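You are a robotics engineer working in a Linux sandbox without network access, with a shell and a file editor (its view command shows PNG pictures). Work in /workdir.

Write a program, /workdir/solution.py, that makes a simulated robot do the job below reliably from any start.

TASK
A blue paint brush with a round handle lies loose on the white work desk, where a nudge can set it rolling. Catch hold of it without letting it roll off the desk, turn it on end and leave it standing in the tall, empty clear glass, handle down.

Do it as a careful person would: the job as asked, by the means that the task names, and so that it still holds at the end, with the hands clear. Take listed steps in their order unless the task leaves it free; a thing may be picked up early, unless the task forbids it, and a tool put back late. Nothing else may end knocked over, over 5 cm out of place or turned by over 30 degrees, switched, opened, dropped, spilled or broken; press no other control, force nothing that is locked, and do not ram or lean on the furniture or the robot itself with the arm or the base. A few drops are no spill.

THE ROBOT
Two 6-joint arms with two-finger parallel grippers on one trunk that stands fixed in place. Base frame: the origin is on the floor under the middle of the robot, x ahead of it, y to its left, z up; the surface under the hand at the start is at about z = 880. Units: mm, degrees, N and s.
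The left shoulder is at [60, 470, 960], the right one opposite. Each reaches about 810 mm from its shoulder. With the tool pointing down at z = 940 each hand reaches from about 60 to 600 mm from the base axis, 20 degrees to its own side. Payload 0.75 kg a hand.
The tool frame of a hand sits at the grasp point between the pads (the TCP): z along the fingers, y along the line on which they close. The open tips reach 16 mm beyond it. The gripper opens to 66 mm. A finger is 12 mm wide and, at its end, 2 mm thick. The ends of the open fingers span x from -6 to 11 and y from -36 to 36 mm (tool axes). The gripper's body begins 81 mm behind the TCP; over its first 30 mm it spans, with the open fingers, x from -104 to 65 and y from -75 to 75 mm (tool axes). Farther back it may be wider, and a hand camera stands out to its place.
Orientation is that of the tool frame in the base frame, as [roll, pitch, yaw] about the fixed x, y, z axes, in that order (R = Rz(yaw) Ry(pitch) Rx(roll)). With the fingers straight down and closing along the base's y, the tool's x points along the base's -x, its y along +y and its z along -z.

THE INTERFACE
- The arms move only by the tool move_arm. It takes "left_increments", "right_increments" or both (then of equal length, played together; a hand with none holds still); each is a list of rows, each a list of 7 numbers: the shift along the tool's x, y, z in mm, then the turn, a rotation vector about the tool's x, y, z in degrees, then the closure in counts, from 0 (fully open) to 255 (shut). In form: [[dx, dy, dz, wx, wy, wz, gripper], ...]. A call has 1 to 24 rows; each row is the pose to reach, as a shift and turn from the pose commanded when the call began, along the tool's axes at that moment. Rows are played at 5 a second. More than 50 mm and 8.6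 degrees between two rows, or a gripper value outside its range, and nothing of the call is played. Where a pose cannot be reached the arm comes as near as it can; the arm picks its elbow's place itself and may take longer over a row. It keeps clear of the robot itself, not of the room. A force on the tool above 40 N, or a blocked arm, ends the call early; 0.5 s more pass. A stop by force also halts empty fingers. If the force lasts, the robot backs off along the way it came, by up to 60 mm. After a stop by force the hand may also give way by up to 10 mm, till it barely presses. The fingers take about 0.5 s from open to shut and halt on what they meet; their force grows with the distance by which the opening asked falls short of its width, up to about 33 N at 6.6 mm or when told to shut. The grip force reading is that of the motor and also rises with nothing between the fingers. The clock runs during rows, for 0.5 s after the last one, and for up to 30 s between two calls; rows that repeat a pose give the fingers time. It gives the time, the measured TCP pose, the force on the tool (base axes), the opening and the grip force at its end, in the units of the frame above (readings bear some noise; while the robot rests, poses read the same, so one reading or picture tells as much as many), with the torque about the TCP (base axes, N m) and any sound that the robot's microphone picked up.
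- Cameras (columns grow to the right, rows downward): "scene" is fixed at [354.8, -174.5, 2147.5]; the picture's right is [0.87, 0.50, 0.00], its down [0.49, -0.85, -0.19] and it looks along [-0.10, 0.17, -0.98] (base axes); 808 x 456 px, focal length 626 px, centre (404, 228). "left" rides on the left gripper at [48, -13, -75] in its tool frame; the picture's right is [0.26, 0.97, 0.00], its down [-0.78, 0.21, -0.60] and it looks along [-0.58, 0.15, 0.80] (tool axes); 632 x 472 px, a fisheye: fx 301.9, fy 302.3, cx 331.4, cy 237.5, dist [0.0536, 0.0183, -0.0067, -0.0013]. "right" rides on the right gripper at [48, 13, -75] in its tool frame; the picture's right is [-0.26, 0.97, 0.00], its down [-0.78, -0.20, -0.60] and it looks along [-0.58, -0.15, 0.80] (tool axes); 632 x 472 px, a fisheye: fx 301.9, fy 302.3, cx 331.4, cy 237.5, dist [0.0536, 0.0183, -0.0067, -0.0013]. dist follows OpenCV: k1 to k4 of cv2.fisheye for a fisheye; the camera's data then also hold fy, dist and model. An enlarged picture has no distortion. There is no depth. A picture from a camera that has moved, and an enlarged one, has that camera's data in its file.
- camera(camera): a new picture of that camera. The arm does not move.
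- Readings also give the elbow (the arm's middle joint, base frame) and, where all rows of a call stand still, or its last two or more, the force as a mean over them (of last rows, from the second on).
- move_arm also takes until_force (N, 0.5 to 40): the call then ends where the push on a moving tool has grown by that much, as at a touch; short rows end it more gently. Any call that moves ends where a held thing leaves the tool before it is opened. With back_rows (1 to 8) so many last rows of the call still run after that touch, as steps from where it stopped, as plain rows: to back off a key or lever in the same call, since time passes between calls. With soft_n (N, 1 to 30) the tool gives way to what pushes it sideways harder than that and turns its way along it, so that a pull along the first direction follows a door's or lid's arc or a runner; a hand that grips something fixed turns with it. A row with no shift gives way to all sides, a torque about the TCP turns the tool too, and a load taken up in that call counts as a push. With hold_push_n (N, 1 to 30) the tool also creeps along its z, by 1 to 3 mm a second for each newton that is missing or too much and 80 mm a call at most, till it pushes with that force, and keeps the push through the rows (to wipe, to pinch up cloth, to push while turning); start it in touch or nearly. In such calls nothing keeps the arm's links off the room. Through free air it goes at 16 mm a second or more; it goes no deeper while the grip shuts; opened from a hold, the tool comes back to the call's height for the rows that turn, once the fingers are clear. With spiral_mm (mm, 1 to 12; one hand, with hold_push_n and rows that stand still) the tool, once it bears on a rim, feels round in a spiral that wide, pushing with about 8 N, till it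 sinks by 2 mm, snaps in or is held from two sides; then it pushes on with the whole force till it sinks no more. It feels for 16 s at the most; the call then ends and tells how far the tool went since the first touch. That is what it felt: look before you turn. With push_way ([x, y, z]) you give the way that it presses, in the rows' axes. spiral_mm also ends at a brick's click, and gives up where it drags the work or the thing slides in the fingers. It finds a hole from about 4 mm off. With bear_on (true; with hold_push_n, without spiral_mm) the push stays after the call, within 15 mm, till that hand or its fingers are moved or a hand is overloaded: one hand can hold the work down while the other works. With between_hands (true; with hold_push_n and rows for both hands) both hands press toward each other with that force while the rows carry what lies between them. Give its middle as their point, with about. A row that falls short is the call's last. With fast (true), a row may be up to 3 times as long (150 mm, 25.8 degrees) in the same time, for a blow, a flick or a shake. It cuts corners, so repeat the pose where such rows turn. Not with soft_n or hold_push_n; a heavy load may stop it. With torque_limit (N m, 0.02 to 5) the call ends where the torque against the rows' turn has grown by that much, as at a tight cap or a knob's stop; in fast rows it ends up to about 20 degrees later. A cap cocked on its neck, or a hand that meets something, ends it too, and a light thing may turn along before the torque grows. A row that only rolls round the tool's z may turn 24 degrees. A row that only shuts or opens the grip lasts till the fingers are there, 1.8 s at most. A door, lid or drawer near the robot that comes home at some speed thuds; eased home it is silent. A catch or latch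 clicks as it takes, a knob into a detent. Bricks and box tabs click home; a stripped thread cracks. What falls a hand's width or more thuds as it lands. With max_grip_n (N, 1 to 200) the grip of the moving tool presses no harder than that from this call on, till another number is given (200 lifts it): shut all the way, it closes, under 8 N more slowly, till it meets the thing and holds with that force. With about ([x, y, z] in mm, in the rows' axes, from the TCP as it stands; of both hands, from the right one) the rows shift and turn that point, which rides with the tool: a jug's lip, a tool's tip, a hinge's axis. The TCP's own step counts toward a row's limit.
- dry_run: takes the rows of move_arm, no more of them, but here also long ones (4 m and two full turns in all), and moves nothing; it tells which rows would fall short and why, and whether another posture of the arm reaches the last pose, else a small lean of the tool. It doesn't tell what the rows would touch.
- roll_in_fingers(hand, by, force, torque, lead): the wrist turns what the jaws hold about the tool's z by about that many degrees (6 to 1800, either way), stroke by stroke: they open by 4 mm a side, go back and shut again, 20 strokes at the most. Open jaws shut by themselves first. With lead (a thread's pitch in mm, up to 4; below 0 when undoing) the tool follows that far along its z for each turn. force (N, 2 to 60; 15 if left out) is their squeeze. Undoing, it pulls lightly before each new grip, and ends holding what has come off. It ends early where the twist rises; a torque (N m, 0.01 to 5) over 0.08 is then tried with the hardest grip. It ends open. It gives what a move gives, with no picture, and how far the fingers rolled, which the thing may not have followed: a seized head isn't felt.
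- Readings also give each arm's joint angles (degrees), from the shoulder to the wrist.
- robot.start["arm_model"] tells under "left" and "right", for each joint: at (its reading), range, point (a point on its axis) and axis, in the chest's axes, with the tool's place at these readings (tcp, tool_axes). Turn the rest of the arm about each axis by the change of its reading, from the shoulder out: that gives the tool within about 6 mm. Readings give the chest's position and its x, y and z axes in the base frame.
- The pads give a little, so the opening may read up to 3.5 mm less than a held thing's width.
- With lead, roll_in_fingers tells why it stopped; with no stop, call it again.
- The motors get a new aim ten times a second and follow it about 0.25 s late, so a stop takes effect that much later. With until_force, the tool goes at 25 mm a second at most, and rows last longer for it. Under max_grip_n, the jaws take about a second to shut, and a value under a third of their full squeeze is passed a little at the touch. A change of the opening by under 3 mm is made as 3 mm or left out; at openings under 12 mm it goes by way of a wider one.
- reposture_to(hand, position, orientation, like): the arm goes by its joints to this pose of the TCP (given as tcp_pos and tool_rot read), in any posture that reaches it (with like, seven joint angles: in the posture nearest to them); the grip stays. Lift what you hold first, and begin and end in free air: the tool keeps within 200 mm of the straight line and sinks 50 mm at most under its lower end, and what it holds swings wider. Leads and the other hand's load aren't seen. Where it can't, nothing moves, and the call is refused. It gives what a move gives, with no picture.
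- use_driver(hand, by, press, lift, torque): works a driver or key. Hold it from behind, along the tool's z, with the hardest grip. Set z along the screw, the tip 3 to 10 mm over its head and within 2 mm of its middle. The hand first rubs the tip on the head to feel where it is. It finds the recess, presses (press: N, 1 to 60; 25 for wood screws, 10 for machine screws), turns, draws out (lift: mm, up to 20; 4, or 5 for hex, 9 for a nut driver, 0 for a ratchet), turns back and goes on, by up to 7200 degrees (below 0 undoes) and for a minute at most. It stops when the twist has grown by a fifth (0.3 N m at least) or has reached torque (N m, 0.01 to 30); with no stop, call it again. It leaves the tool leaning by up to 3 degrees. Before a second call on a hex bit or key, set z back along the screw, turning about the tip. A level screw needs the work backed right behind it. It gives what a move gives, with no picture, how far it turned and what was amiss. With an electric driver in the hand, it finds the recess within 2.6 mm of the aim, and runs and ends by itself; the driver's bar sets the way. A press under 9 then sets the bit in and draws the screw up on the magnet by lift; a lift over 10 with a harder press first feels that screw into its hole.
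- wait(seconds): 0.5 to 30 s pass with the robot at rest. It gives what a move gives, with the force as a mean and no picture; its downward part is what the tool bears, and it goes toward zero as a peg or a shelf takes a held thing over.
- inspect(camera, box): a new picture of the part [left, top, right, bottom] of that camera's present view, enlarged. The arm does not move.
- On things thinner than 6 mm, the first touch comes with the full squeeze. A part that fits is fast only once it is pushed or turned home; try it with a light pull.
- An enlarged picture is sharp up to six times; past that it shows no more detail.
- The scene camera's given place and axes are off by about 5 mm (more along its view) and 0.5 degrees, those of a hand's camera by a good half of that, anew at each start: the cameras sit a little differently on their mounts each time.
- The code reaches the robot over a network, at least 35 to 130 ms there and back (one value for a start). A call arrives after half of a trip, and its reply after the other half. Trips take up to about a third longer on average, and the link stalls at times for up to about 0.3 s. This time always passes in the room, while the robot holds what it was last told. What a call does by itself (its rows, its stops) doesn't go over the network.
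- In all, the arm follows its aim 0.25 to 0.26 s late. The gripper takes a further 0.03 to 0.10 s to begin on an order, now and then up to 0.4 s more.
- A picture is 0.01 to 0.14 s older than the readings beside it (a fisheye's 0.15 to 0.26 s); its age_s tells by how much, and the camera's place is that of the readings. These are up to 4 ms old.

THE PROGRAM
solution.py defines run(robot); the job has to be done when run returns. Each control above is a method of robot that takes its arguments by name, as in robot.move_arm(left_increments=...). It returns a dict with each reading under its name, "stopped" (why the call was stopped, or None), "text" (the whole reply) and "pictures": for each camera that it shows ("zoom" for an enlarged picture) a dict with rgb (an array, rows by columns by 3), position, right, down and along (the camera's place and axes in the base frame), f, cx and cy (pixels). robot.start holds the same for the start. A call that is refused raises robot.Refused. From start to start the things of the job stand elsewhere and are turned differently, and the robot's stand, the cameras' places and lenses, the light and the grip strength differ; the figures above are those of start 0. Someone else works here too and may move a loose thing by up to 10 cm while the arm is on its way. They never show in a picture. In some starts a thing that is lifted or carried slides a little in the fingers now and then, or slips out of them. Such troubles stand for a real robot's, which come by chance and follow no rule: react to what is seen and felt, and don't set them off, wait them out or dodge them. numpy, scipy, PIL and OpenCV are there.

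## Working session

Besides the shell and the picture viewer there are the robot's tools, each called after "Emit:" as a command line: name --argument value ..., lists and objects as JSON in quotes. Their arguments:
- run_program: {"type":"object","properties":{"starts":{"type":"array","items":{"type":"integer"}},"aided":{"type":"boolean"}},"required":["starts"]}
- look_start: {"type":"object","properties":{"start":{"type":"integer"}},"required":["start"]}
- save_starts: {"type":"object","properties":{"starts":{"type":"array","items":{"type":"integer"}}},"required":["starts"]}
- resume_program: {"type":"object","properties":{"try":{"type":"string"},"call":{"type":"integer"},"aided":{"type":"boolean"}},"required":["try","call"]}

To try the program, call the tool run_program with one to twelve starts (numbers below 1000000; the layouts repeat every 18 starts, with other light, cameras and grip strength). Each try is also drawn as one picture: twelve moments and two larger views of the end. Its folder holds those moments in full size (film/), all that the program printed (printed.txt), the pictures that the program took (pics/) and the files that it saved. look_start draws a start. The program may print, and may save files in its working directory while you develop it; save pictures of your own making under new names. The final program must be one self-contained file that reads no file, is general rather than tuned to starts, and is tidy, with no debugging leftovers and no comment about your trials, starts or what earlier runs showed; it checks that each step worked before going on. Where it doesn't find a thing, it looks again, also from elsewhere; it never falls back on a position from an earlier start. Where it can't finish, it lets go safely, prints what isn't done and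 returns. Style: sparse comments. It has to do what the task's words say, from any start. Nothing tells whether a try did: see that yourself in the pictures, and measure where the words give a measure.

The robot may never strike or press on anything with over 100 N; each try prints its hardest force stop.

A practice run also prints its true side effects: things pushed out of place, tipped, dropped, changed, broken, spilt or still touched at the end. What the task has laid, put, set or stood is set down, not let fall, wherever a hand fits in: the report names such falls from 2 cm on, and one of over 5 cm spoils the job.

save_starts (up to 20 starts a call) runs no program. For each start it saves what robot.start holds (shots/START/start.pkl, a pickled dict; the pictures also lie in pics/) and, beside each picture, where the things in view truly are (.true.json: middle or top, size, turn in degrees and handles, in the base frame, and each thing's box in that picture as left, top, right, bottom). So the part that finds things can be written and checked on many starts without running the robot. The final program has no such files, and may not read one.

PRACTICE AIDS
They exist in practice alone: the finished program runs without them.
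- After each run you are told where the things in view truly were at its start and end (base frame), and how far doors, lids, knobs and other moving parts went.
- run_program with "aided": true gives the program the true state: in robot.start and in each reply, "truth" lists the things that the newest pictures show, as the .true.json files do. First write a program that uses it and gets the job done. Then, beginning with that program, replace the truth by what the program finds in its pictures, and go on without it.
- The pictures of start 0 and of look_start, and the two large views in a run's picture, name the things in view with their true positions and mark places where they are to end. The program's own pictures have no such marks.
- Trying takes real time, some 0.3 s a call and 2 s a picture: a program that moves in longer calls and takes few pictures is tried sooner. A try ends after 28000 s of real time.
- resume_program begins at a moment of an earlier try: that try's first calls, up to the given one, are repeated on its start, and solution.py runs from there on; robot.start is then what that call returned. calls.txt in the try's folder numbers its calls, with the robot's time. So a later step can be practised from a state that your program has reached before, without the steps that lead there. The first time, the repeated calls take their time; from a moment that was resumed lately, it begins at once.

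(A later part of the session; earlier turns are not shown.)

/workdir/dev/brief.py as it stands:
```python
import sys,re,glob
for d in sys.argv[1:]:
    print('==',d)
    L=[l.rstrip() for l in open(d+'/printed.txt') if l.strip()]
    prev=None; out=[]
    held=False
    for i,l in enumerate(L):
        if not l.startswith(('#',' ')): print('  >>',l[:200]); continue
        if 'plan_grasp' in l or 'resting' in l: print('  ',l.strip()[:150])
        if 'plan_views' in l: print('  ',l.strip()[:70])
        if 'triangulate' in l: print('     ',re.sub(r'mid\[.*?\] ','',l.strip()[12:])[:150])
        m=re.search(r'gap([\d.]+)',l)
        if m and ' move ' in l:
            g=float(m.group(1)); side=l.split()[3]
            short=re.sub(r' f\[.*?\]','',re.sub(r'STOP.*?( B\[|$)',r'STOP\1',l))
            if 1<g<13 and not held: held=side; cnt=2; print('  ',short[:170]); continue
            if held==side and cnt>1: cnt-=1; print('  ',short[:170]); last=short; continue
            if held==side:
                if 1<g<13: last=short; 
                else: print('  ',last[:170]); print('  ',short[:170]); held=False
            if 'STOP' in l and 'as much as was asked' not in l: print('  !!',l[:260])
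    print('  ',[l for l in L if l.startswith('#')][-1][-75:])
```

Emit:
run_program --starts '[5,6,7,9,10,11,12,13,14,15,17]' --aided true

```text
start 5: the program ran to its end; ended at 97 s after 62 calls; force stops 0; side effects: none; picture: runs/010_start5/film.png
truly, at the start (base frame, mm): art brush middle [368.0, 122.0, 885.0], turned -154.0 degrees; jar of brushes top [235.0, -175.0, 894.0], turned 159.0 degrees; tall glass middle [235.0, -175.0, 955.0], turned 159.0 degrees; focal bead middle [500.0, 130.0, 891.0], turned -90.0 degrees; focal bead middle [500.0, 200.0, 891.0], turned -90.0 degrees; picked heart charm middle [532.0, -200.0, 887.0], turned -84.0 degrees; focal bead middle [520.0, 165.0, 891.0], turned -90.0 degrees; picked star charm middle [560.0, -200.0, 887.0], turned -90.0 degrees; cream sorting dish middle [560.0, -200.0, 891.0], turned -90.0 degrees; picked bear charm middle [588.0, -200.0, 887.0], turned -90.0 degrees; pink pick dish middle [570.0, -40.0, 891.0], turned -90.0 degrees; jewelry pliers middle [593.0, 116.0, 888.0], turned -70.0 degrees; wet resin bezel pendant middle [520.0, 300.0, 882.0], turned -70.0 degrees; badge kit middle [533.0, -370.0, 883.0], turned -90.0 degrees; cured resin bezel pendant middle [500.0, 365.0, 882.0], turned -105.0 degrees; felt buffing block middle [635.0, -300.0, 897.0], turned -85.0 degrees
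truly, at the end (base frame, mm): art brush middle [216.0, -177.0, 1005.0], turned -166.0 degrees; jar of brushes top [235.0, -175.0, 894.0], turned 159.0 degrees; tall glass middle [235.0, -175.0, 955.0], turned 159.0 degrees; badge kit middle [531.0, -435.0, 883.0], turned -90.0 degrees; badge kit middle [533.0, -370.0, 883.0], turned -90.0 degrees; badge kit middle [523.0, -500.0, 883.0], turned -90.0 degrees; wet resin bezel pendant middle [520.0, 300.0, 882.0], turned -70.0 degrees; focal bead middle [500.0, 200.0, 891.0], turned -90.0 degrees; order stand middle [520.0, -630.0, 985.0], turned -90.0 degrees; picked heart charm middle [532.0, -200.0, 887.0], turned -84.0 degrees; focal bead middle [520.0, 165.0, 891.0], turned -90.0 degrees; badge press lever middle [699.0, -487.0, 1128.0], turned to -0.0 degrees (shut 0.0, open 55.0); picked star charm middle [560.0, -200.0, 887.0], turned -90.0 degrees; cream sorting dish middle [560.0, -200.0, 891.0], turned -90.0 degrees; focal bead middle [500.0, 130.0, 891.0], turned -90.0 degrees; felt buffing block middle [635.0, -300.0, 897.0], turned -85.0 degrees
truly, parts that move: badge press lever turns from 0 (shut) to 55 (open) degrees: -0 at the start, -0 to -0 on the way, -0 at the end

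start 6: the program ran to its end; ended at 91 s after 62 calls; force stops 0; side effects: none; picture: runs/010_start6/film.png
truly, at the start (base frame, mm): art brush middle [393.0, 226.0, 885.0], turned 54.0 degrees; jar of brushes top [384.0, -16.0, 894.0], turned 110.0 degrees; tall glass middle [384.0, -16.0, 955.0], turned 110.0 degrees; focal bead middle [500.0, 300.0, 891.0], turned -90.0 degrees; focal bead middle [500.0, 230.0, 891.0], turned -90.0 degrees; focal bead middle [520.0, 265.0, 891.0], turned -90.0 degrees; wet resin bezel pendant middle [520.0, 400.0, 882.0], turned -70.0 degrees; picked heart charm middle [532.0, -100.0, 887.0], turned -84.0 degrees; cured resin bezel pendant middle [500.0, 465.0, 882.0], turned -105.0 degrees; jewelry pliers middle [593.0, 216.0, 888.0], turned -70.0 degrees; picked star charm middle [560.0, -100.0, 887.0], turned -90.0 degrees; cream sorting dish middle [560.0, -100.0, 891.0], turned -90.0 degrees; pink pick dish middle [570.0, 60.0, 891.0], turned -90.0 degrees; picked bear charm middle [588.0, -100.0, 887.0], turned -90.0 degrees; badge kit middle [533.0, -270.0, 883.0], turned -90.0 degrees; green finished dish middle [525.0, 570.0, 891.0], turned -90.0 degrees
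truly, at the end (base frame, mm): art brush middle [376.0, -32.0, 1005.0], turned -114.0 degrees; jar of brushes top [384.0, -16.0, 894.0], turned 110.0 degrees; cured resin bezel pendant middle [500.0, 465.0, 882.0], turned -105.0 degrees; focal bead middle [500.0, 300.0, 891.0], turned -90.0 degrees; wet resin bezel pendant middle [520.0, 400.0, 882.0], turned -70.0 degrees; badge kit middle [523.0, -400.0, 883.0], turned -90.0 degrees; order stand middle [520.0, -530.0, 985.0], turned -90.0 degrees; badge kit middle [531.0, -335.0, 883.0], turned -90.0 degrees; focal bead middle [520.0, 265.0, 891.0], turned -90.0 degrees; focal bead middle [500.0, 230.0, 891.0], turned -90.0 degrees; green finished dish middle [525.0, 570.0, 891.0], turned -90.0 degrees; badge kit middle [533.0, -270.0, 883.0], turned -90.0 degrees; badge press lever middle [699.0, -387.0, 1128.0], turned to -0.0 degrees (shut 0.0, open 55.0); letter stamping press letter dial middle [666.0, -525.0, 1007.0], turned to 0.0 degrees (shut 0.0, open 300.0); jewelry pliers middle [593.0, 216.0, 888.0], turned -70.0 degrees; letter stamping press lever middle [699.0, -557.0, 1124.0], turned to -0.0 degrees (shut 0.0, open 55.0)
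truly, parts that move: badge press lever turns from 0 (shut) to 55 (open) degrees: -0 at the start, -0 to -0 on the way, -0 at the end; resin doser plunger slides from 0 (shut) to 12 (open) mm: -0 at the start, -0 to -0 on the way, -0 at the end; badge press ram slides from 0 (shut) to 48 (open) mm: -0 at the start, -0 to -0 on the way, -0 at the end; bead scale tare button slides from 0 (shut) to 2 (open) mm: -0 at the start, -0 to -0 on the way, -0 at the end; letter stamping press letter dial turns from 0 (shut) to 300 (open) degrees: 0 at the start, 0 to 0 on the way, 0 at the end; letter stamping press lever turns from 0 (shut) to 55 (open) degrees: -0 at the start, -0 to -0 on the way, -0 at the end

start 7: the program ran to its end; ended at 102 s after 71 calls; force stops 0; side effects: none; picture: runs/010_start7/film.png
truly, at the start (base frame, mm): art brush middle [399.0, 144.0, 885.0], turned -114.0 degrees; jar of brushes top [492.0, -22.0, 894.0], turned -159.0 degrees; tall glass middle [492.0, -22.0, 955.0], turned -159.0 degrees; picked heart charm middle [582.0, -100.0, 887.0], turned -84.0 degrees; focal bead middle [550.0, 230.0, 891.0], turned -90.0 degrees; focal bead middle [550.0, 300.0, 891.0], turned -90.0 degrees; picked star charm middle [610.0, -100.0, 887.0], turned -90.0 degrees; cream sorting dish middle [610.0, -100.0, 891.0], turned -90.0 degrees; focal bead middle [570.0, 265.0, 891.0], turned -90.0 degrees; pink pick dish middle [620.0, 60.0, 891.0], turned -90.0 degrees; picked bear charm middle [638.0, -100.0, 887.0], turned -90.0 degrees; badge kit middle [583.0, -270.0, 883.0], turned -90.0 degrees; jewelry pliers middle [643.0, 217.0, 888.0], turned -70.0 degrees; wet resin bezel pendant middle [570.0, 400.0,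 882.0], turned -70.0 degrees
truly, at the end (base frame, mm): art brush middle [507.0, -33.0, 1005.0], turned -42.0 degrees; ordered wristlet middle [570.0, -583.0, 1021.0], turned 0.0 degrees; cured resin bezel pendant middle [550.0, 465.0, 882.0], turned -105.0 degrees; focal bead middle [550.0, 300.0, 891.0], turned -90.0 degrees; wet resin bezel pendant middle [570.0, 400.0, 882.0], turned -70.0 degrees; badge kit middle [573.0, -400.0, 883.0], turned -90.0 degrees; order stand middle [570.0, -530.0, 985.0], turned -90.0 degrees; badge kit middle [581.0, -335.0, 883.0], turned -90.0 degrees; focal bead middle [550.0, 230.0, 891.0], turned -90.0 degrees; focal bead middle [570.0, 265.0, 891.0], turned -90.0 degrees; badge kit middle [583.0, -270.0, 883.0], turned -90.0 degrees; green finished dish middle [575.0, 570.0, 891.0], turned -90.0 degrees
truly, parts that move: badge press lever turns from 0 (shut) to 55 (open) degrees: -0 at the start, -0 to -0 on the way, -0 at the end; bead scale tare button slides from 0 (shut) to 2 (open) mm: -0 at the start, -0 to -0 on the way, -0 at the end

start 9: the program ran to its end; ended at 100 s after 70 calls; force stops 0; side effects: none; picture: runs/010_start9/film.png
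truly, at the start (base frame, mm): art brush middle [425.0, 352.0, 885.0], turned -124.0 degrees; jar of brushes top [496.0, -73.0, 894.0], turned -79.0 degrees; tall glass middle [496.0, -73.0, 955.0], turned -79.0 degrees; focal bead middle [550.0, 280.0, 891.0], turned -90.0 degrees; focal bead middle [550.0, 350.0, 891.0], turned -90.0 degrees; focal bead middle [570.0, 315.0, 891.0], turned -90.0 degrees; picked heart charm middle [582.0, -50.0, 887.0], turned -84.0 degrees; jewelry pliers middle [643.0, 266.0, 888.0], turned -70.0 degrees; wet resin bezel pendant middle [570.0, 450.0, 882.0], turned -70.0 degrees; picked star charm middle [610.0, -50.0, 887.0], turned -90.0 degrees; cream sorting dish middle [610.0, -50.0, 891.0], turned -90.0 degrees; pink pick dish middle [620.0, 110.0, 891.0], turned -90.0 degrees; picked bear charm middle [638.0, -50.0, 887.0], turned -90.0 degrees; badge kit middle [583.0, -220.0, 883.0], turned -90.0 degrees; badge kit middle [581.0, -285.0, 883.0], turned -90.0 degrees
truly, at the end (base frame, mm): art brush middle [507.0, -88.0, 1005.0], turned -54.0 degrees; ordered wristlet middle [570.0, -533.0, 1021.0], turned 0.0 degrees; focal bead middle [550.0, 350.0, 891.0], turned -90.0 degrees; order stand middle [570.0, -480.0, 985.0], turned -90.0 degrees; focal bead middle [550.0, 280.0, 891.0], turned -90.0 degrees; badge kit middle [573.0, -350.0, 883.0], turned -90.0 degrees; focal bead middle [570.0, 315.0, 891.0], turned -90.0 degrees; badge kit middle [581.0, -285.0, 883.0], turned -90.0 degrees; badge kit middle [583.0, -220.0, 883.0], turned -90.0 degrees
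truly, parts that move: badge press lever turns from 0 (shut) to 55 (open) degrees: -0 at the start, -0 to -0 on the way, -0 at the end; badge press ram slides from 0 (shut) to 48 (open) mm: -0 at the start, -0 to -0 on the way, -0 at the end; letter stamping press letter dial turns from 0 (shut) to 300 (open) degrees: 0 at the start, 0 to 0 on the way, 0 at the end; bead scale tare button slides from 0 (shut) to 2 (open) mm: -0 at the start, -0 to -0 on the way, -0 at the end; label maker power switch turns from 0 (shut) to 36 (open) degrees: -0 at the start, -0 to -0 on the way, -0 at the end

start 10: the program ran to its end; ended at 90 s after 59 calls; force stops 0; side effects: none; picture: runs/010_start10/film.png
truly, at the start (base frame, mm): art brush middle [381.0, 248.0, 885.0], turned -120.0 degrees; jar of brushes top [354.0, -14.0, 894.0], turned -27.0 degrees; tall glass middle [354.0, -14.0, 955.0], turned -27.0 degrees; focal bead middle [500.0, 250.0, 891.0], turned -90.0 degrees; cured resin bezel pendant middle [500.0, 415.0, 882.0], turned -105.0 degrees; wet resin bezel pendant middle [520.0, 350.0, 882.0], turned -70.0 degrees; focal bead middle [520.0, 215.0, 891.0], turned -90.0 degrees; focal bead middle [500.0, 180.0, 891.0], turned -90.0 degrees; green finished dish middle [525.0, 520.0, 891.0], turned -90.0 degrees; picked heart charm middle [532.0, -150.0, 887.0], turned -84.0 degrees; jewelry pliers middle [593.0, 167.0, 888.0], turned -70.0 degrees; pink pick dish middle [570.0, 10.0, 891.0], turned -90.0 degrees; picked star charm middle [560.0, -150.0, 887.0], turned -90.0 degrees; cream sorting dish middle [560.0, -150.0, 891.0], turned -90.0 degrees; picked bear charm middle [588.0, -150.0, 887.0], turned -90.0 degrees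; eyelet press lever middle [689.0, 563.0, 1125.0], turned to -0.0 degrees (shut 0.0, open 55.0)
truly, at the end (base frame, mm): art brush middle [359.0, 6.0, 1005.0], turned 76.0 degrees; jar of brushes top [354.0, -14.0, 894.0], turned -27.0 degrees; cured resin bezel pendant middle [500.0, 415.0, 882.0], turned -105.0 degrees; ordered wristlet middle [520.0, -633.0, 1021.0], turned 0.0 degrees; wet resin bezel pendant middle [520.0, 350.0, 882.0], turned -70.0 degrees; badge kit middle [523.0, -450.0, 883.0], turned -90.0 degrees; badge kit middle [531.0, -385.0, 883.0], turned -90.0 degrees; green finished dish middle [525.0, 520.0, 891.0], turned -90.0 degrees; focal bead middle [500.0, 250.0, 891.0], turned -90.0 degrees; badge kit middle [533.0, -320.0, 883.0], turned -90.0 degrees; order stand middle [520.0, -580.0, 985.0], turned -90.0 degrees; focal bead middle [520.0, 215.0, 891.0], turned -90.0 degrees; focal bead middle [500.0, 180.0, 891.0], turned -90.0 degrees; badge press lever middle [699.0, -437.0, 1128.0], turned to -0.0 degrees (shut 0.0, open 55.0); letter stamping press letter dial middle [666.0, -575.0, 1007.0], turned to 0.0 degrees (shut 0.0, open 300.0)
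truly, parts that move: eyelet press lever turns from 0 (shut) to 55 (open) degrees: -0 at the start, -0 to -0 on the way, -0 at the end; badge press lever turns from 0 (shut) to 55 (open) degrees: -0 at the start, -0 to -0 on the way, -0 at the end; bead scale tare button slides from 0 (shut) to 2 (open) mm: -0 at the start, -0 to -0 on the way, -0 at the end; letter stamping press letter dial turns from 0 (shut) to 300 (open) degrees: 0 at the start, 0 to 0 on the way, 0 at the end

start 11: the program ran to its end; ended at 92 s after 59 calls; force stops 0; side effects: none; picture: runs/010_start11/film.png
truly, at the start (base frame, mm): art brush middle [313.0, 141.0, 885.0], turned -53.0 degrees; jar of brushes top [241.0, -45.0, 894.0], turned -116.0 degrees; tall glass middle [241.0, -45.0, 955.0], turned -116.0 degrees; focal bead middle [500.0, 180.0, 891.0], turned -90.0 degrees; focal bead middle [500.0, 250.0, 891.0], turned -90.0 degrees; focal bead middle [520.0, 215.0, 891.0], turned -90.0 degrees; picked heart charm middle [532.0, -150.0, 887.0], turned -84.0 degrees; jewelry pliers middle [593.0, 166.0, 888.0], turned -70.0 degrees; wet resin bezel pendant middle [520.0, 350.0, 882.0], turned -70.0 degrees; picked star charm middle [560.0, -150.0, 887.0], turned -90.0 degrees; cream sorting dish middle [560.0, -150.0, 891.0], turned -90.0 degrees; pink pick dish middle [570.0, 10.0, 891.0], turned -90.0 degrees; picked bear charm middle [588.0, -150.0, 887.0], turned -90.0 degrees; badge kit middle [533.0, -320.0, 883.0], turned -90.0 degrees; felt buffing block middle [635.0, -250.0, 897.0], turned -85.0 degrees
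truly, at the end (base frame, mm): art brush middle [241.0, -63.0, 1004.0], turned -87.0 degrees; jar of brushes top [241.0, -45.0, 894.0], turned -116.0 degrees; cured resin bezel pendant middle [500.0, 415.0, 882.0], turned -105.0 degrees; ordered wristlet middle [520.0, -633.0, 1021.0], turned 0.0 degrees; badge kit middle [523.0, -450.0, 883.0], turned -90.0 degrees; wet resin bezel pendant middle [520.0, 350.0, 882.0], turned -70.0 degrees; badge kit middle [531.0, -385.0, 883.0], turned -90.0 degrees; badge kit middle [533.0, -320.0, 883.0], turned -90.0 degrees; focal bead middle [500.0, 250.0, 891.0], turned -90.0 degrees; order stand middle [520.0, -580.0, 985.0], turned -90.0 degrees; focal bead middle [520.0, 215.0, 891.0], turned -90.0 degrees; focal bead middle [500.0, 180.0, 891.0], turned -90.0 degrees; tall glass middle [241.0, -45.0, 955.0], turned -116.0 degrees; badge press lever middle [699.0, -437.0, 1128.0], turned to -0.0 degrees (shut 0.0, open 55.0); picked heart charm middle [532.0, -150.0, 887.0], turned -84.0 degrees
truly, parts that move: badge press lever turns from 0 (shut) to 55 (open) degrees: -0 at the start, -0 to -0 on the way, -0 at the end

start 12: the program ran to its end; ended at 97 s after 72 calls; force stops 0; side effects: none; picture: runs/010_start12/film.png
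truly, at the start (base frame, mm): art brush middle [392.0, 155.0, 885.0], turned 33.0 degrees; jar of brushes top [446.0, -144.0, 894.0], turned -8.0 degrees; tall glass middle [446.0, -144.0, 955.0], turned -8.0 degrees; focal bead middle [550.0, 230.0, 891.0], turned -90.0 degrees; picked heart charm middle [582.0, -100.0, 887.0], turned -84.0 degrees; focal bead middle [570.0, 265.0, 891.0], turned -90.0 degrees; focal bead middle [550.0, 300.0, 891.0], turned -90.0 degrees; picked star charm middle [610.0, -100.0, 887.0], turned -90.0 degrees; cream sorting dish middle [610.0, -100.0, 891.0], turned -90.0 degrees; pink pick dish middle [620.0, 60.0, 891.0], turned -90.0 degrees; badge kit middle [583.0, -270.0, 883.0], turned -90.0 degrees; picked bear charm middle [638.0, -100.0, 887.0], turned -90.0 degrees; jewelry pliers middle [643.0, 216.0, 888.0], turned -70.0 degrees; badge kit middle [581.0, -335.0, 883.0], turned -90.0 degrees
truly, at the end (base frame, mm): art brush middle [439.0, -126.0, 1005.0], turned 118.0 degrees; tall glass middle [446.0, -144.0, 955.0], turned -8.0 degrees; focal bead middle [550.0, 300.0, 891.0], turned -90.0 degrees; badge kit middle [573.0, -400.0, 883.0], turned -90.0 degrees; wet resin bezel pendant middle [570.0, 400.0, 882.0], turned -70.0 degrees; order stand middle [570.0, -530.0, 985.0], turned -90.0 degrees; badge kit middle [581.0, -335.0, 883.0], turned -90.0 degrees; focal bead middle [570.0, 265.0, 891.0], turned -90.0 degrees; focal bead middle [550.0, 230.0, 891.0], turned -90.0 degrees; green finished dish middle [575.0, 570.0, 891.0], turned -90.0 degrees; badge kit middle [583.0, -270.0, 883.0], turned -90.0 degrees
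truly, parts that move: badge press lever turns from 0 (shut) to 55 (open) degrees: -0 at the start, -0 to -0 on the way, -0 at the end; badge press ram slides from 0 (shut) to 48 (open) mm: -0 at the start, -0 to -0 on the way, -0 at the end; bead scale tare button slides from 0 (shut) to 2 (open) mm: -0 at the start, -0 to -0 on the way, -0 at the end; label maker power switch turns from 0 (shut) to 36 (open) degrees: -0 at the start, -0 to -0 on the way, -0 at the end

start 13: the program ran to its end; ended at 18 s after 14 calls; force stops 0; side effects: none; picture: runs/010_start13/film.png
truly, at the start (base frame, mm): art brush middle [349.0, 266.0, 885.0], turned -29.0 degrees; jar of brushes top [255.0, -166.0, 894.0], turned -144.0 degrees; tall glass middle [255.0, -166.0, 955.0], turned -144.0 degrees; focal bead middle [500.0, 180.0, 891.0], turned -90.0 degrees; focal bead middle [500.0, 250.0, 891.0], turned -90.0 degrees; focal bead middle [520.0, 215.0, 891.0], turned -90.0 degrees; picked heart charm middle [532.0, -150.0, 887.0], turned -84.0 degrees; picked star charm middle [560.0, -150.0, 887.0], turned -90.0 degrees; cream sorting dish middle [560.0, -150.0, 891.0], turned -90.0 degrees; pink pick dish middle [570.0, 10.0, 891.0], turned -90.0 degrees; wet resin bezel pendant middle [520.0, 350.0, 882.0], turned -70.0 degrees; picked bear charm middle [588.0, -150.0, 887.0], turned -90.0 degrees; jewelry pliers middle [593.0, 166.0, 888.0], turned -70.0 degrees; badge kit middle [533.0, -320.0, 883.0], turned -90.0 degrees; felt buffing block middle [635.0, -250.0, 897.0], turned -85.0 degrees; badge kit middle [531.0, -385.0, 883.0], turned -90.0 degrees
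truly, at the end (base frame, mm): art brush middle [350.0, 359.0, 885.0], turned -10.0 degrees; jar of brushes top [255.0, -166.0, 894.0], turned -144.0 degrees; tall glass middle [255.0, -166.0, 955.0], turned -144.0 degrees; cured resin bezel pendant middle [500.0, 415.0, 882.0], turned -105.0 degrees; ordered wristlet middle [520.0, -633.0, 1021.0], turned 0.0 degrees; badge kit middle [523.0, -450.0, 883.0], turned -90.0 degrees; badge kit middle [531.0, -385.0, 883.0], turned -90.0 degrees; badge kit middle [533.0, -320.0, 883.0], turned -90.0 degrees; green finished dish middle [525.0, 520.0, 891.0], turned -90.0 degrees; focal bead middle [500.0, 250.0, 891.0], turned -90.0 degrees; order stand middle [520.0, -580.0, 985.0], turned -90.0 degrees; focal bead middle [520.0, 215.0, 891.0], turned -90.0 degrees; focal bead middle [500.0, 180.0, 891.0], turned -90.0 degrees; badge press lever middle [699.0, -437.0, 1128.0], turned to -0.0 degrees (shut 0.0, open 55.0); letter stamping press letter dial middle [666.0, -575.0, 1007.0], turned to 0.0 degrees (shut 0.0, open 300.0); picked heart charm middle [532.0, -150.0, 887.0], turned -84.0 degrees
truly, parts that move: eyelet press lever turns from 0 (shut) to 55 (open) degrees: -0 at the start, -0 to -0 on the way, -0 at the end; badge press lever turns from 0 (shut) to 55 (open) degrees: -0 at the start, -0 to -0 on the way, -0 at the end; letter stamping press letter dial turns from 0 (shut) to 300 (open) degrees: 0 at the start, 0 to 0 on the way, 0 at the end; resin doser plunger slides from 0 (shut) to 12 (open) mm: -0 at the start, -0 to -0 on the way, -0 at the end

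start 14: the program ran to its end; ended at 106 s after 70 calls; force stops 0; side effects: none; picture: runs/010_start14/film.png
truly, at the start (base frame, mm): art brush middle [365.0, 341.0, 885.0], turned -115.0 degrees; jar of brushes top [320.0, 0.0, 894.0], turned -101.0 degrees; ordered wristlet middle [570.0, -533.0, 1021.0], turned 0.0 degrees; order stand middle [570.0, -480.0, 985.0], turned -90.0 degrees; badge kit middle [573.0, -350.0, 883.0], turned -90.0 degrees; badge kit middle [581.0, -285.0, 883.0], turned -90.0 degrees; letter stamping press letter dial middle [716.0, -475.0, 1007.0], turned to 0.0 degrees (shut 0.0, open 300.0); badge kit middle [583.0, -220.0, 883.0], turned -90.0 degrees; focal bead middle [550.0, 350.0, 891.0], turned -90.0 degrees; letter stamping press ram middle [760.0, -475.0, 1010.0], slid to -0.0 (shut 0.0, open 46.0); letter stamping press lever middle [749.0, -507.0, 1124.0], turned to -0.0 degrees (shut 0.0, open 55.0); focal bead middle [550.0, 280.0, 891.0], turned -90.0 degrees; focal bead middle [570.0, 315.0, 891.0], turned -90.0 degrees; wet resin bezel pendant middle [570.0, 450.0, 882.0], turned -70.0 degrees; badge press lever middle [749.0, -337.0, 1128.0], turned to -0.0 degrees (shut 0.0, open 55.0); cured resin bezel pendant middle [550.0, 515.0, 882.0], turned -105.0 degrees
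truly, at the end (base frame, mm): art brush middle [301.0, -4.0, 1005.0], turned -157.0 degrees; jar of brushes top [320.0, 0.0, 894.0], turned -101.0 degrees; ordered wristlet middle [570.0, -533.0, 1021.0], turned 0.0 degrees; focal bead middle [550.0, 350.0, 891.0], turned -90.0 degrees; order stand middle [570.0, -480.0, 985.0], turned -90.0 degrees; cured resin bezel pendant middle [550.0, 515.0, 882.0], turned -105.0 degrees; focal bead middle [550.0, 280.0, 891.0], turned -90.0 degrees; wet resin bezel pendant middle [570.0, 450.0, 882.0], turned -70.0 degrees; badge kit middle [573.0, -350.0, 883.0], turned -90.0 degrees; focal bead middle [570.0, 315.0, 891.0], turned -90.0 degrees; badge kit middle [581.0, -285.0, 883.0], turned -90.0 degrees; badge kit middle [583.0, -220.0, 883.0], turned -90.0 degrees; green finished dish middle [575.0, 620.0, 891.0], turned -90.0 degrees
truly, parts that move: letter stamping press letter dial turns from 0 (shut) to 300 (open) degrees: 0 at the start, 0 to 0 on the way, 0 at the end; letter stamping press ram slides from 0 (shut) to 46 (open) mm: -0 at the start, -0 to -0 on the way, -0 at the end; letter stamping press lever turns from 0 (shut) to 55 (open) degrees: -0 at the start, -0 to -0 on the way, -0 at the end; badge press lever turns from 0 (shut) to 55 (open) degrees: -0 at the start, -0 to -0 on the way, -0 at the end

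start 15: the program ran to its end; ended at 108 s after 71 calls; force stops 0; side effects: none; picture: runs/010_start15/film.png
truly, at the start (base frame, mm): art brush middle [364.0, 153.0, 885.0], turned -57.0 degrees; jar of brushes top [288.0, -192.0, 894.0], turned -125.0 degrees; tall glass middle [288.0, -192.0, 955.0], turned -125.0 degrees; picked heart charm middle [532.0, -150.0, 887.0], turned -84.0 degrees; focal bead middle [500.0, 180.0, 891.0], turned -90.0 degrees; picked star charm middle [560.0, -150.0, 887.0], turned -90.0 degrees; cream sorting dish middle [560.0, -150.0, 891.0], turned -90.0 degrees; focal bead middle [520.0, 215.0, 891.0], turned -90.0 degrees; focal bead middle [500.0, 250.0, 891.0], turned -90.0 degrees; badge kit middle [533.0, -320.0, 883.0], turned -90.0 degrees; picked bear charm middle [588.0, -150.0, 887.0], turned -90.0 degrees; pink pick dish middle [570.0, 10.0, 891.0], turned -90.0 degrees; jewelry pliers middle [593.0, 167.0, 888.0], turned -70.0 degrees; felt buffing block middle [635.0, -250.0, 897.0], turned -85.0 degrees; badge kit middle [523.0, -450.0, 883.0], turned -90.0 degrees; wet resin bezel pendant middle [520.0, 350.0, 882.0], turned -70.0 degrees
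truly, at the end (base frame, mm): art brush middle [272.0, -182.0, 1005.0], turned 155.0 degrees; jar of brushes top [288.0, -192.0, 894.0], turned -125.0 degrees; tall glass middle [288.0, -192.0, 955.0], turned -125.0 degrees; cured resin bezel pendant middle [500.0, 415.0, 882.0], turned -105.0 degrees; ordered wristlet middle [520.0, -633.0, 1021.0], turned 0.0 degrees; badge kit middle [523.0, -450.0, 883.0], turned -90.0 degrees; badge kit middle [531.0, -385.0, 883.0], turned -90.0 degrees; wet resin bezel pendant middle [520.0, 350.0, 882.0], turned -70.0 degrees; green finished dish middle [525.0, 520.0, 891.0], turned -90.0 degrees; badge kit middle [533.0, -320.0, 883.0], turned -90.0 degrees; focal bead middle [500.0, 250.0, 891.0], turned -90.0 degrees; order stand middle [520.0, -580.0, 985.0], turned -90.0 degrees; focal bead middle [520.0, 215.0, 891.0], turned -90.0 degrees; focal bead middle [500.0, 180.0, 891.0], turned -90.0 degrees; badge press lever middle [699.0, -437.0, 1128.0], turned to -0.0 degrees (shut 0.0, open 55.0); letter stamping press letter dial middle [666.0, -575.0, 1007.0], turned to 0.0 degrees (shut 0.0, open 300.0)
truly, parts that move: badge press lever turns from 0 (shut) to 55 (open) degrees: -0 at the start, -0 to -0 on the way, -0 at the end; letter stamping press letter dial turns from 0 (shut) to 300 (open) degrees: 0 at the start, 0 to 0 on the way, 0 at the end; bead scale tare button slides from 0 (shut) to 2 (open) mm: -0 at the start, -0 to -0 on the way, -0 at the end

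start 17: the program ran to its end; ended at 241 s after 165 calls; force stops 0; side effects: none; picture: runs/010_start17/film.png
truly, at the start (base frame, mm): art brush middle [385.0, 129.0, 885.0], turned -171.0 degrees; jar of brushes top [330.0, -93.0, 894.0], turned -84.0 degrees; tall glass middle [330.0, -93.0, 955.0], turned -84.0 degrees; focal bead middle [600.0, 130.0, 891.0], turned -90.0 degrees; focal bead middle [600.0, 200.0, 891.0], turned -90.0 degrees; focal bead middle [620.0, 165.0, 891.0], turned -90.0 degrees; wet resin bezel pendant middle [620.0, 300.0, 882.0], turned -70.0 degrees
truly, at the end (base frame, mm): art brush middle [324.0, -110.0, 1005.0], turned -111.0 degrees; jar of brushes top [330.0, -93.0, 894.0], turned -84.0 degrees; tall glass middle [330.0, -93.0, 955.0], turned -84.0 degrees; cured resin bezel pendant middle [600.0, 365.0, 882.0], turned -105.0 degrees; green finished dish middle [625.0, 470.0, 891.0], turned -90.0 degrees; badge kit middle [631.0, -435.0, 883.0], turned -90.0 degrees; badge kit middle [623.0, -500.0, 883.0], turned -90.0 degrees; badge kit middle [633.0, -370.0, 883.0], turned -90.0 degrees; wet resin bezel pendant middle [620.0, 300.0, 882.0], turned -70.0 degrees
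```

```bash
cd /workdir; python3 dev/brief.py runs/010_start* | grep -v '      end\|plan_views\|^   [ 0-9.-]*\] gap' | cut -c1-150; grep -v '^ *$\|rim_out\|upright\|insp\|move r' runs/010_start13/printed.txt | cut -c1-190 | tail -12
```

```text
== runs/010_start10
   plan_grasp ('left', (176.0, 1, 18, 0, True))
   #15 22.4 move l n6 d[0. 0. 0.] p[347.8 192.2 895.7] gap6.5 gf27.8 B[380, 249, 885] y-120 t0 z[880, 891] G[354, -14] t0
   #16 24.8 move l n9 d[ 18.9  -0.7 -56.9] p[347.  193.7 944.8] gap6.5 gf28.3 B[379, 251, 935] y-120 t2 z[928, 942] G[354, -14] t0
   #49 66.8 move l n4 d[ 6.6 -0.6  2.3] p[ 356.    -2.6 1074.3] gap6.5 gf28.6 B[354, -12, 1011] y-86 t88 z[899, 1124] G[354, -14] t0
   #50 69.5 move l n5 d[0. 0. 0.] p[ 356.1   -3.  1074.9] gap17.7 gf0.1 B[359, 6, 1005] y76 t98 z[893, 1117] G[354, -14] t0
  >> The brush stands in the glass, handle down.
== runs/010_start11
   plan_grasp ('left', (160.0, 1, 18, 0, True))
   #15 22.4 move l n6 d[0. 0. 0.] p[343.9 103.8 899.4] gap7.0 gf27.0 B[312, 140, 885] y-54 t1 z[880, 891] G[241, -45] t0
   #16 24.7 move l n9 d[ 16.2  -0.1 -57.8] p[343.1 104.3 944.9] gap7.0 gf27.2 B[312, 141, 932] y-54 t2 z[924, 941] G[241, -45] t0
   #48 67.7 move l n4 d[ 7.2 -0.4  0.4] p[ 240.6  -31.  1061.5] gap7.0 gf26.5 B[239, -42, 1008] y-101 t88 z[895, 1120] G[241, -45] t0
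   #49 69.5 move l n5 d[0. 0. 0.] p[ 240.1  -31.  1060.9] gap18.0 gf0.1 B[241, -63, 1004] y-87 t76 z[894, 1115] G[241, -45] t0
  >> The brush stands in the glass, handle down.
== runs/010_start12
   plan_grasp ('left', (176.0, 1, 18, 0, True))
   #18 24.1 move l n6 d[0. 0. 0.] p[446.7 190.1 903.6] gap6.5 gf30.3 B[392, 155, 885] y32 t1 z[879, 891] G[446, -144] t0
   #19 26.4 move l n9 d[ 18.6   0.3 -57. ] p[445.  191.4 946.5] gap6.5 gf30.2 B[391, 155, 929] y33 t2 z[921, 936] G[446, -144] t0
   #61 74.2 move l n4 d[7.  0.1 0.6] p[ 460.1 -118.1 1091.9] gap6.5 gf29.7 B[447, -143, 1015] y-124 t89 z[902, 1127] G[446, -144] t0
   #62 76.0 move l n5 d[0. 0. 0.] p[ 460.3 -118.1 1091. ] gap18.2 gf0.1 B[439, -126, 1005] y118 t99 z[893, 1117] G[446, -144] t0
  >> The brush stands in the glass, handle down.
== runs/010_start13
   plan_grasp ('left', (176.0, 1, 18, 0, True))
  >> Taking a fresh look: the brush has moved.
  >> Not done: the brush wasn't seen standing in the glass (no hand can get at the brush where it lies).
   #14 17.8 insp scene B[350, 359, 885] y-10 t18 z[879, 891] G[255, -166] t0
== runs/010_start14
   plan_grasp ('left', (176.0, 1, 18, 0, True))
  >> Taking a fresh look: the brush has moved.
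   plan_grasp ('left', (176.0, 1, 18, 0, True))
   #26 36.2 move l n6 d[0. 0. 0.] p[321.  335.6 899. ] gap6.5 gf30.2 B[345, 390, 885] y-116 t0 z[880, 891] G[320, 0] t0
   #27 38.6 move l n9 d[ 18.7   0.  -57. ] p[318.8 338.  950.2] gap6.5 gf30.4 B[342, 391, 937] y-117 t1 z[931, 943] G[320, 0] t0
   #60 82.1 move l n3 d[ 4.3 -0.9  1. ] p[ 313.1    7.6 1077.8] gap6.4 gf29.7 B[321, 2, 1011] y-77 t88 z[899, 1124] G[320, 0] t0
   #61 84.8 move l n5 d[0. 0. 0.] p[ 312.9    7.5 1077.4] gap18.4 gf0.1 B[317, 0, 1006] y-131 t88 z[894, 1119] G[320, 0] t0
  >> The brush stands in the glass, handle down.
== runs/010_start15
   plan_grasp ('left', (176.0, 1, 10, -12, True))
  >> Taking a fresh look: the brush has moved.
   plan_grasp ('left', (176.0, 1, 18, 0, True))
   #23 33.7 move l n6 d[0. 0. 0.] p[312.6 130.6 897.1] gap6.2 gf23.0 B[285, 194, 885] y-62 t1 z[879, 891] G[288, -192] t0
   #24 36.1 move l n9 d[ 18.6  -0.  -57. ] p[311.9 131.8 943.6] gap6.2 gf23.0 B[284, 195, 934] y-61 t2 z[924, 943] G[288, -192] t0
   #61 85.4 move l n4 d[6.2 1.4 0.5] p[ 290.5 -178.8 1084.2] gap6.2 gf23.3 B[288, -192, 1010] y-128 t89 z[898, 1123] G[288, -192] t0
   #62 86.9 move l n5 d[0. 0. 0.] p[ 291.  -178.8 1082.8] gap18.2 gf0.0 B[284, -191, 1006] y-163 t89 z[894, 1119] G[288, -192] t0
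  >> The brush stands in the glass, handle down.
== runs/010_start17
   plan_grasp ('left', (176.0, 1, 18, 0, True))
  >> Taking a fresh look: something is in the fingertips' way.
   plan_grasp ('left', (176.0, 1, 18, 0, True))
  >> Taking a fresh look: something is in the fingertips' way.
   plan_grasp ('left', (176.0, 1, 18, 0, True))
  >> Taking a fresh look: the fingers missed the brush.
   plan_grasp ('left', (176.0, 1, 18, 0, True))
  >> Taking a fresh look: something is in the fingertips' way.
   plan_grasp ('left', (176.0, 1, 18, 0, True))
  >> Taking a fresh look: the fingers missed the brush.
   plan_grasp ('left', (176.0, 1, 18, 0, True))
   #118 169.2 move l n6 d[0. 0. 0.] p[324.1 123.  891.5] gap6.6 gf20.3 B[387, 124, 886] y-165 t19 z[876, 895] G[330, -93] t0
   #119 171.7 move l n9 d[ 18.7   0.7 -57. ] p[322.5 125.1 936.7] gap6.6 gf19.4 B[387, 129, 932] y-164 t21 z[922, 941] G[330, -93] t0
   #155 218.6 move l n4 d[6.4 1.7 1.8] p[ 343.5  -72.2 1081.9] gap6.6 gf19.9 B[331, -92, 1008] y-112 t88 z[895, 1121] G[330, -93] t0
   #156 220.2 move l n5 d[0. 0. 0.] p[ 343.2  -72.2 1081.4] gap17.6 gf0.0 B[324, -110, 1005] y-111 t77 z[894, 1115] G[330, -93] t0
  >> The brush stands in the glass, handle down.
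== runs/010_start5
   plan_grasp ('left', (176.0, 1, 18, 0, True))
   #15 22.9 move l n6 d[0. 0. 0.] p[310.3  95.2 897. ] gap6.5 gf25.7 B[367, 125, 885] y-155 t0 z[880, 890] G[235, -175] t0
   #16 25.2 move l n9 d[ 18.4  -0.7 -57.1] p[308.9  97.6 942.6] gap6.5 gf26.1 B[365, 128, 931] y-155 t2 z[926, 936] G[235, -175] t0
   #50 71.6 move l n3 d[4.2 0.6 0.8] p[ 231.8 -166.2 1065. ] gap6.5 gf25.5 B[235, -174, 1007] y-102 t88 z[895, 1120] G[235, -175] t0
   #51 73.8 move l n5 d[0. 0. 0.] p[ 231.6 -166.1 1064.6] gap17.4 gf0.1 B[232, -174, 1006] y-148 t88 z[894, 1119] G[235, -175] t0
  >> The brush stands in the glass, handle down.
== runs/010_start6
   plan_grasp ('left', (176.0, 1, 18, 0, True))
   #17 22.0 move l n6 d[0. 0. 0.] p[428.7 276.6 893. ] gap6.4 gf28.7 B[393, 226, 885] y55 t0 z[880, 890] G[384, -16] t0
   #18 24.4 move l n9 d[ 18.7   0.8 -57. ] p[425.9 277.2 941.5] gap6.4 gf28.9 B[389, 227, 934] y55 t2 z[927, 940] G[384, -16] t0
   #52 68.4 move l n4 d[ 5.2 -0.8  2.5] p[ 376.5  -13.  1068.7] gap6.4 gf28.2 B[384, -16, 1009] y-107 t88 z[896, 1122] G[384, -16] t0
   #53 70.2 move l n5 d[0. 0. 0.] p[ 376.6  -12.7 1067.6] gap18.4 gf0.1 B[376, -32, 1005] y-114 t79 z[894, 1116] G[384, -16] t0
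  >> The brush stands in the glass, handle down.
== runs/010_start7
   plan_grasp ('left', (176.0, 1, 18, 0, True))
  >> Taking a fresh look: nothing under the fingertips.
   plan_grasp ('left', (176.0, 1, 18, 0, True))
   #26 39.1 move l n6 d[0. 0. 0.] p[377.5  90.1 902. ] gap6.0 gf25.8 B[400, 143, 885] y-113 t2 z[880, 890] G[492, -22] t0
   #27 41.5 move l n9 d[ 17.8   1.3 -57.3] p[376.8  91.2 945.8] gap6.0 gf25.5 B[399, 145, 930] y-113 t3 z[923, 937] G[492, -22] t0
   #61 81.2 move l n4 d[5.1 0.4 2.4] p[ 487.2   -9.3 1068.3] gap6.0 gf25.5 B[491, -21, 1007] y-65 t88 z[894, 1119] G[492, -22] t0
   #62 82.9 move l n5 d[0. 0. 0.] p[ 487.2   -9.7 1068.7] gap17.9 gf0.0 B[507, -33, 1005] y-42 t82 z[893, 1116] G[492, -22] t0
  >> The brush stands in the glass, handle down.
== runs/010_start9
   plan_grasp ('left', (176.0, 1, 18, 0, True))
  >> Taking a fresh look: the brush has moved.
   plan_grasp ('left', (176.0, 1, 18, 0, True))
   #25 36.1 move l n6 d[0. 0. 0.] p[399.6 237.3 897.2] gap6.5 gf28.8 B[428, 291, 885] y-120 t1 z[880, 891] G[496, -73] t0
   #26 38.4 move l n9 d[ 18.9  -0.6 -56.9] p[398.5 238.  946. ] gap6.5 gf28.3 B[427, 292, 934] y-120 t2 z[928, 940] G[496, -73] t0
   #59 77.4 move l n4 d[ 5.8 -1.4  2.1] p[ 489.3  -66.7 1070. ] gap6.5 gf28.2 B[495, -72, 1011] y-64 t88 z[898, 1124] G[496, -73] t0
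   #60 79.2 move l n5 d[0. 0. 0.] p[ 488.7  -67.  1068.2] gap18.4 gf0.1 B[507, -88, 1005] y-54 t79 z[894, 1116] G[496, -73] t0
  >> The brush stands in the glass, handle down.
#7 11.9 move l n7 d[ -8.4 -22.8  75.8] p[392.5 230.9 948.7] f[11.9 -7.9  2.7] gap38.0 gf0.1 B[349, 266, 885] y-29 t0 z[880, 890] G[255, -166] t0
#8 11.9 came left B[349, 266, 885] y-29 t0 z[880, 890] G[255, -166] t0
     lying_brush end[241.8 326.4 884.5] mid[339.6 270.8 884.5] axis[0.87, -0.49, 0.0] az-30
#9 13.5 move l n4 d[-13.    8.5  33.3] p[399.5 234.  922.3] f[ 2.7 -2.8  5.3] gap38.0 gf0.1 B[350, 359, 885] y-10 t18 z[879, 891] G[255, -166] t0
#10 13.5 came left B[350, 359, 885] y-10 t18 z[879, 891] G[255, -166] t0
     lying_brush end[231.8 390.8 884.5] mid[341.6 366.2 884.5] axis[0.98, -0.22, 0.0] az-13
Taking a fresh look: the brush has moved.
#11 14.8 move l n3 d[  8.8  -0.1 -28.7] p[396.9 237.5 934. ] f[-3.7 -0.3 -7.5] gap38.0 gf0.1 B[350, 359, 885] y-10 t18 z[879, 891] G[255, -166] t0
#12 17.8 move l n12 d[ 244.4   92.  -132.5] p[ 276.7  410.  1145.8] f[ 8.7 -4.8  7.1] gap38.0 gf0.1 B[350, 359, 885] y-10 t18 z[879, 891] G[255, -166] t0
#13 17.8 came scene B[350, 359, 885] y-10 t18 z[879, 891] G[255, -166] t0
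     lying_brush end[246.3 384.8 884.5] mid[357.3 366.  884.5] axis[0.99, -0.17, 0.0] az-10
Not done: the brush wasn't seen standing in the glass (no hand can get at the brush where it lies).
```

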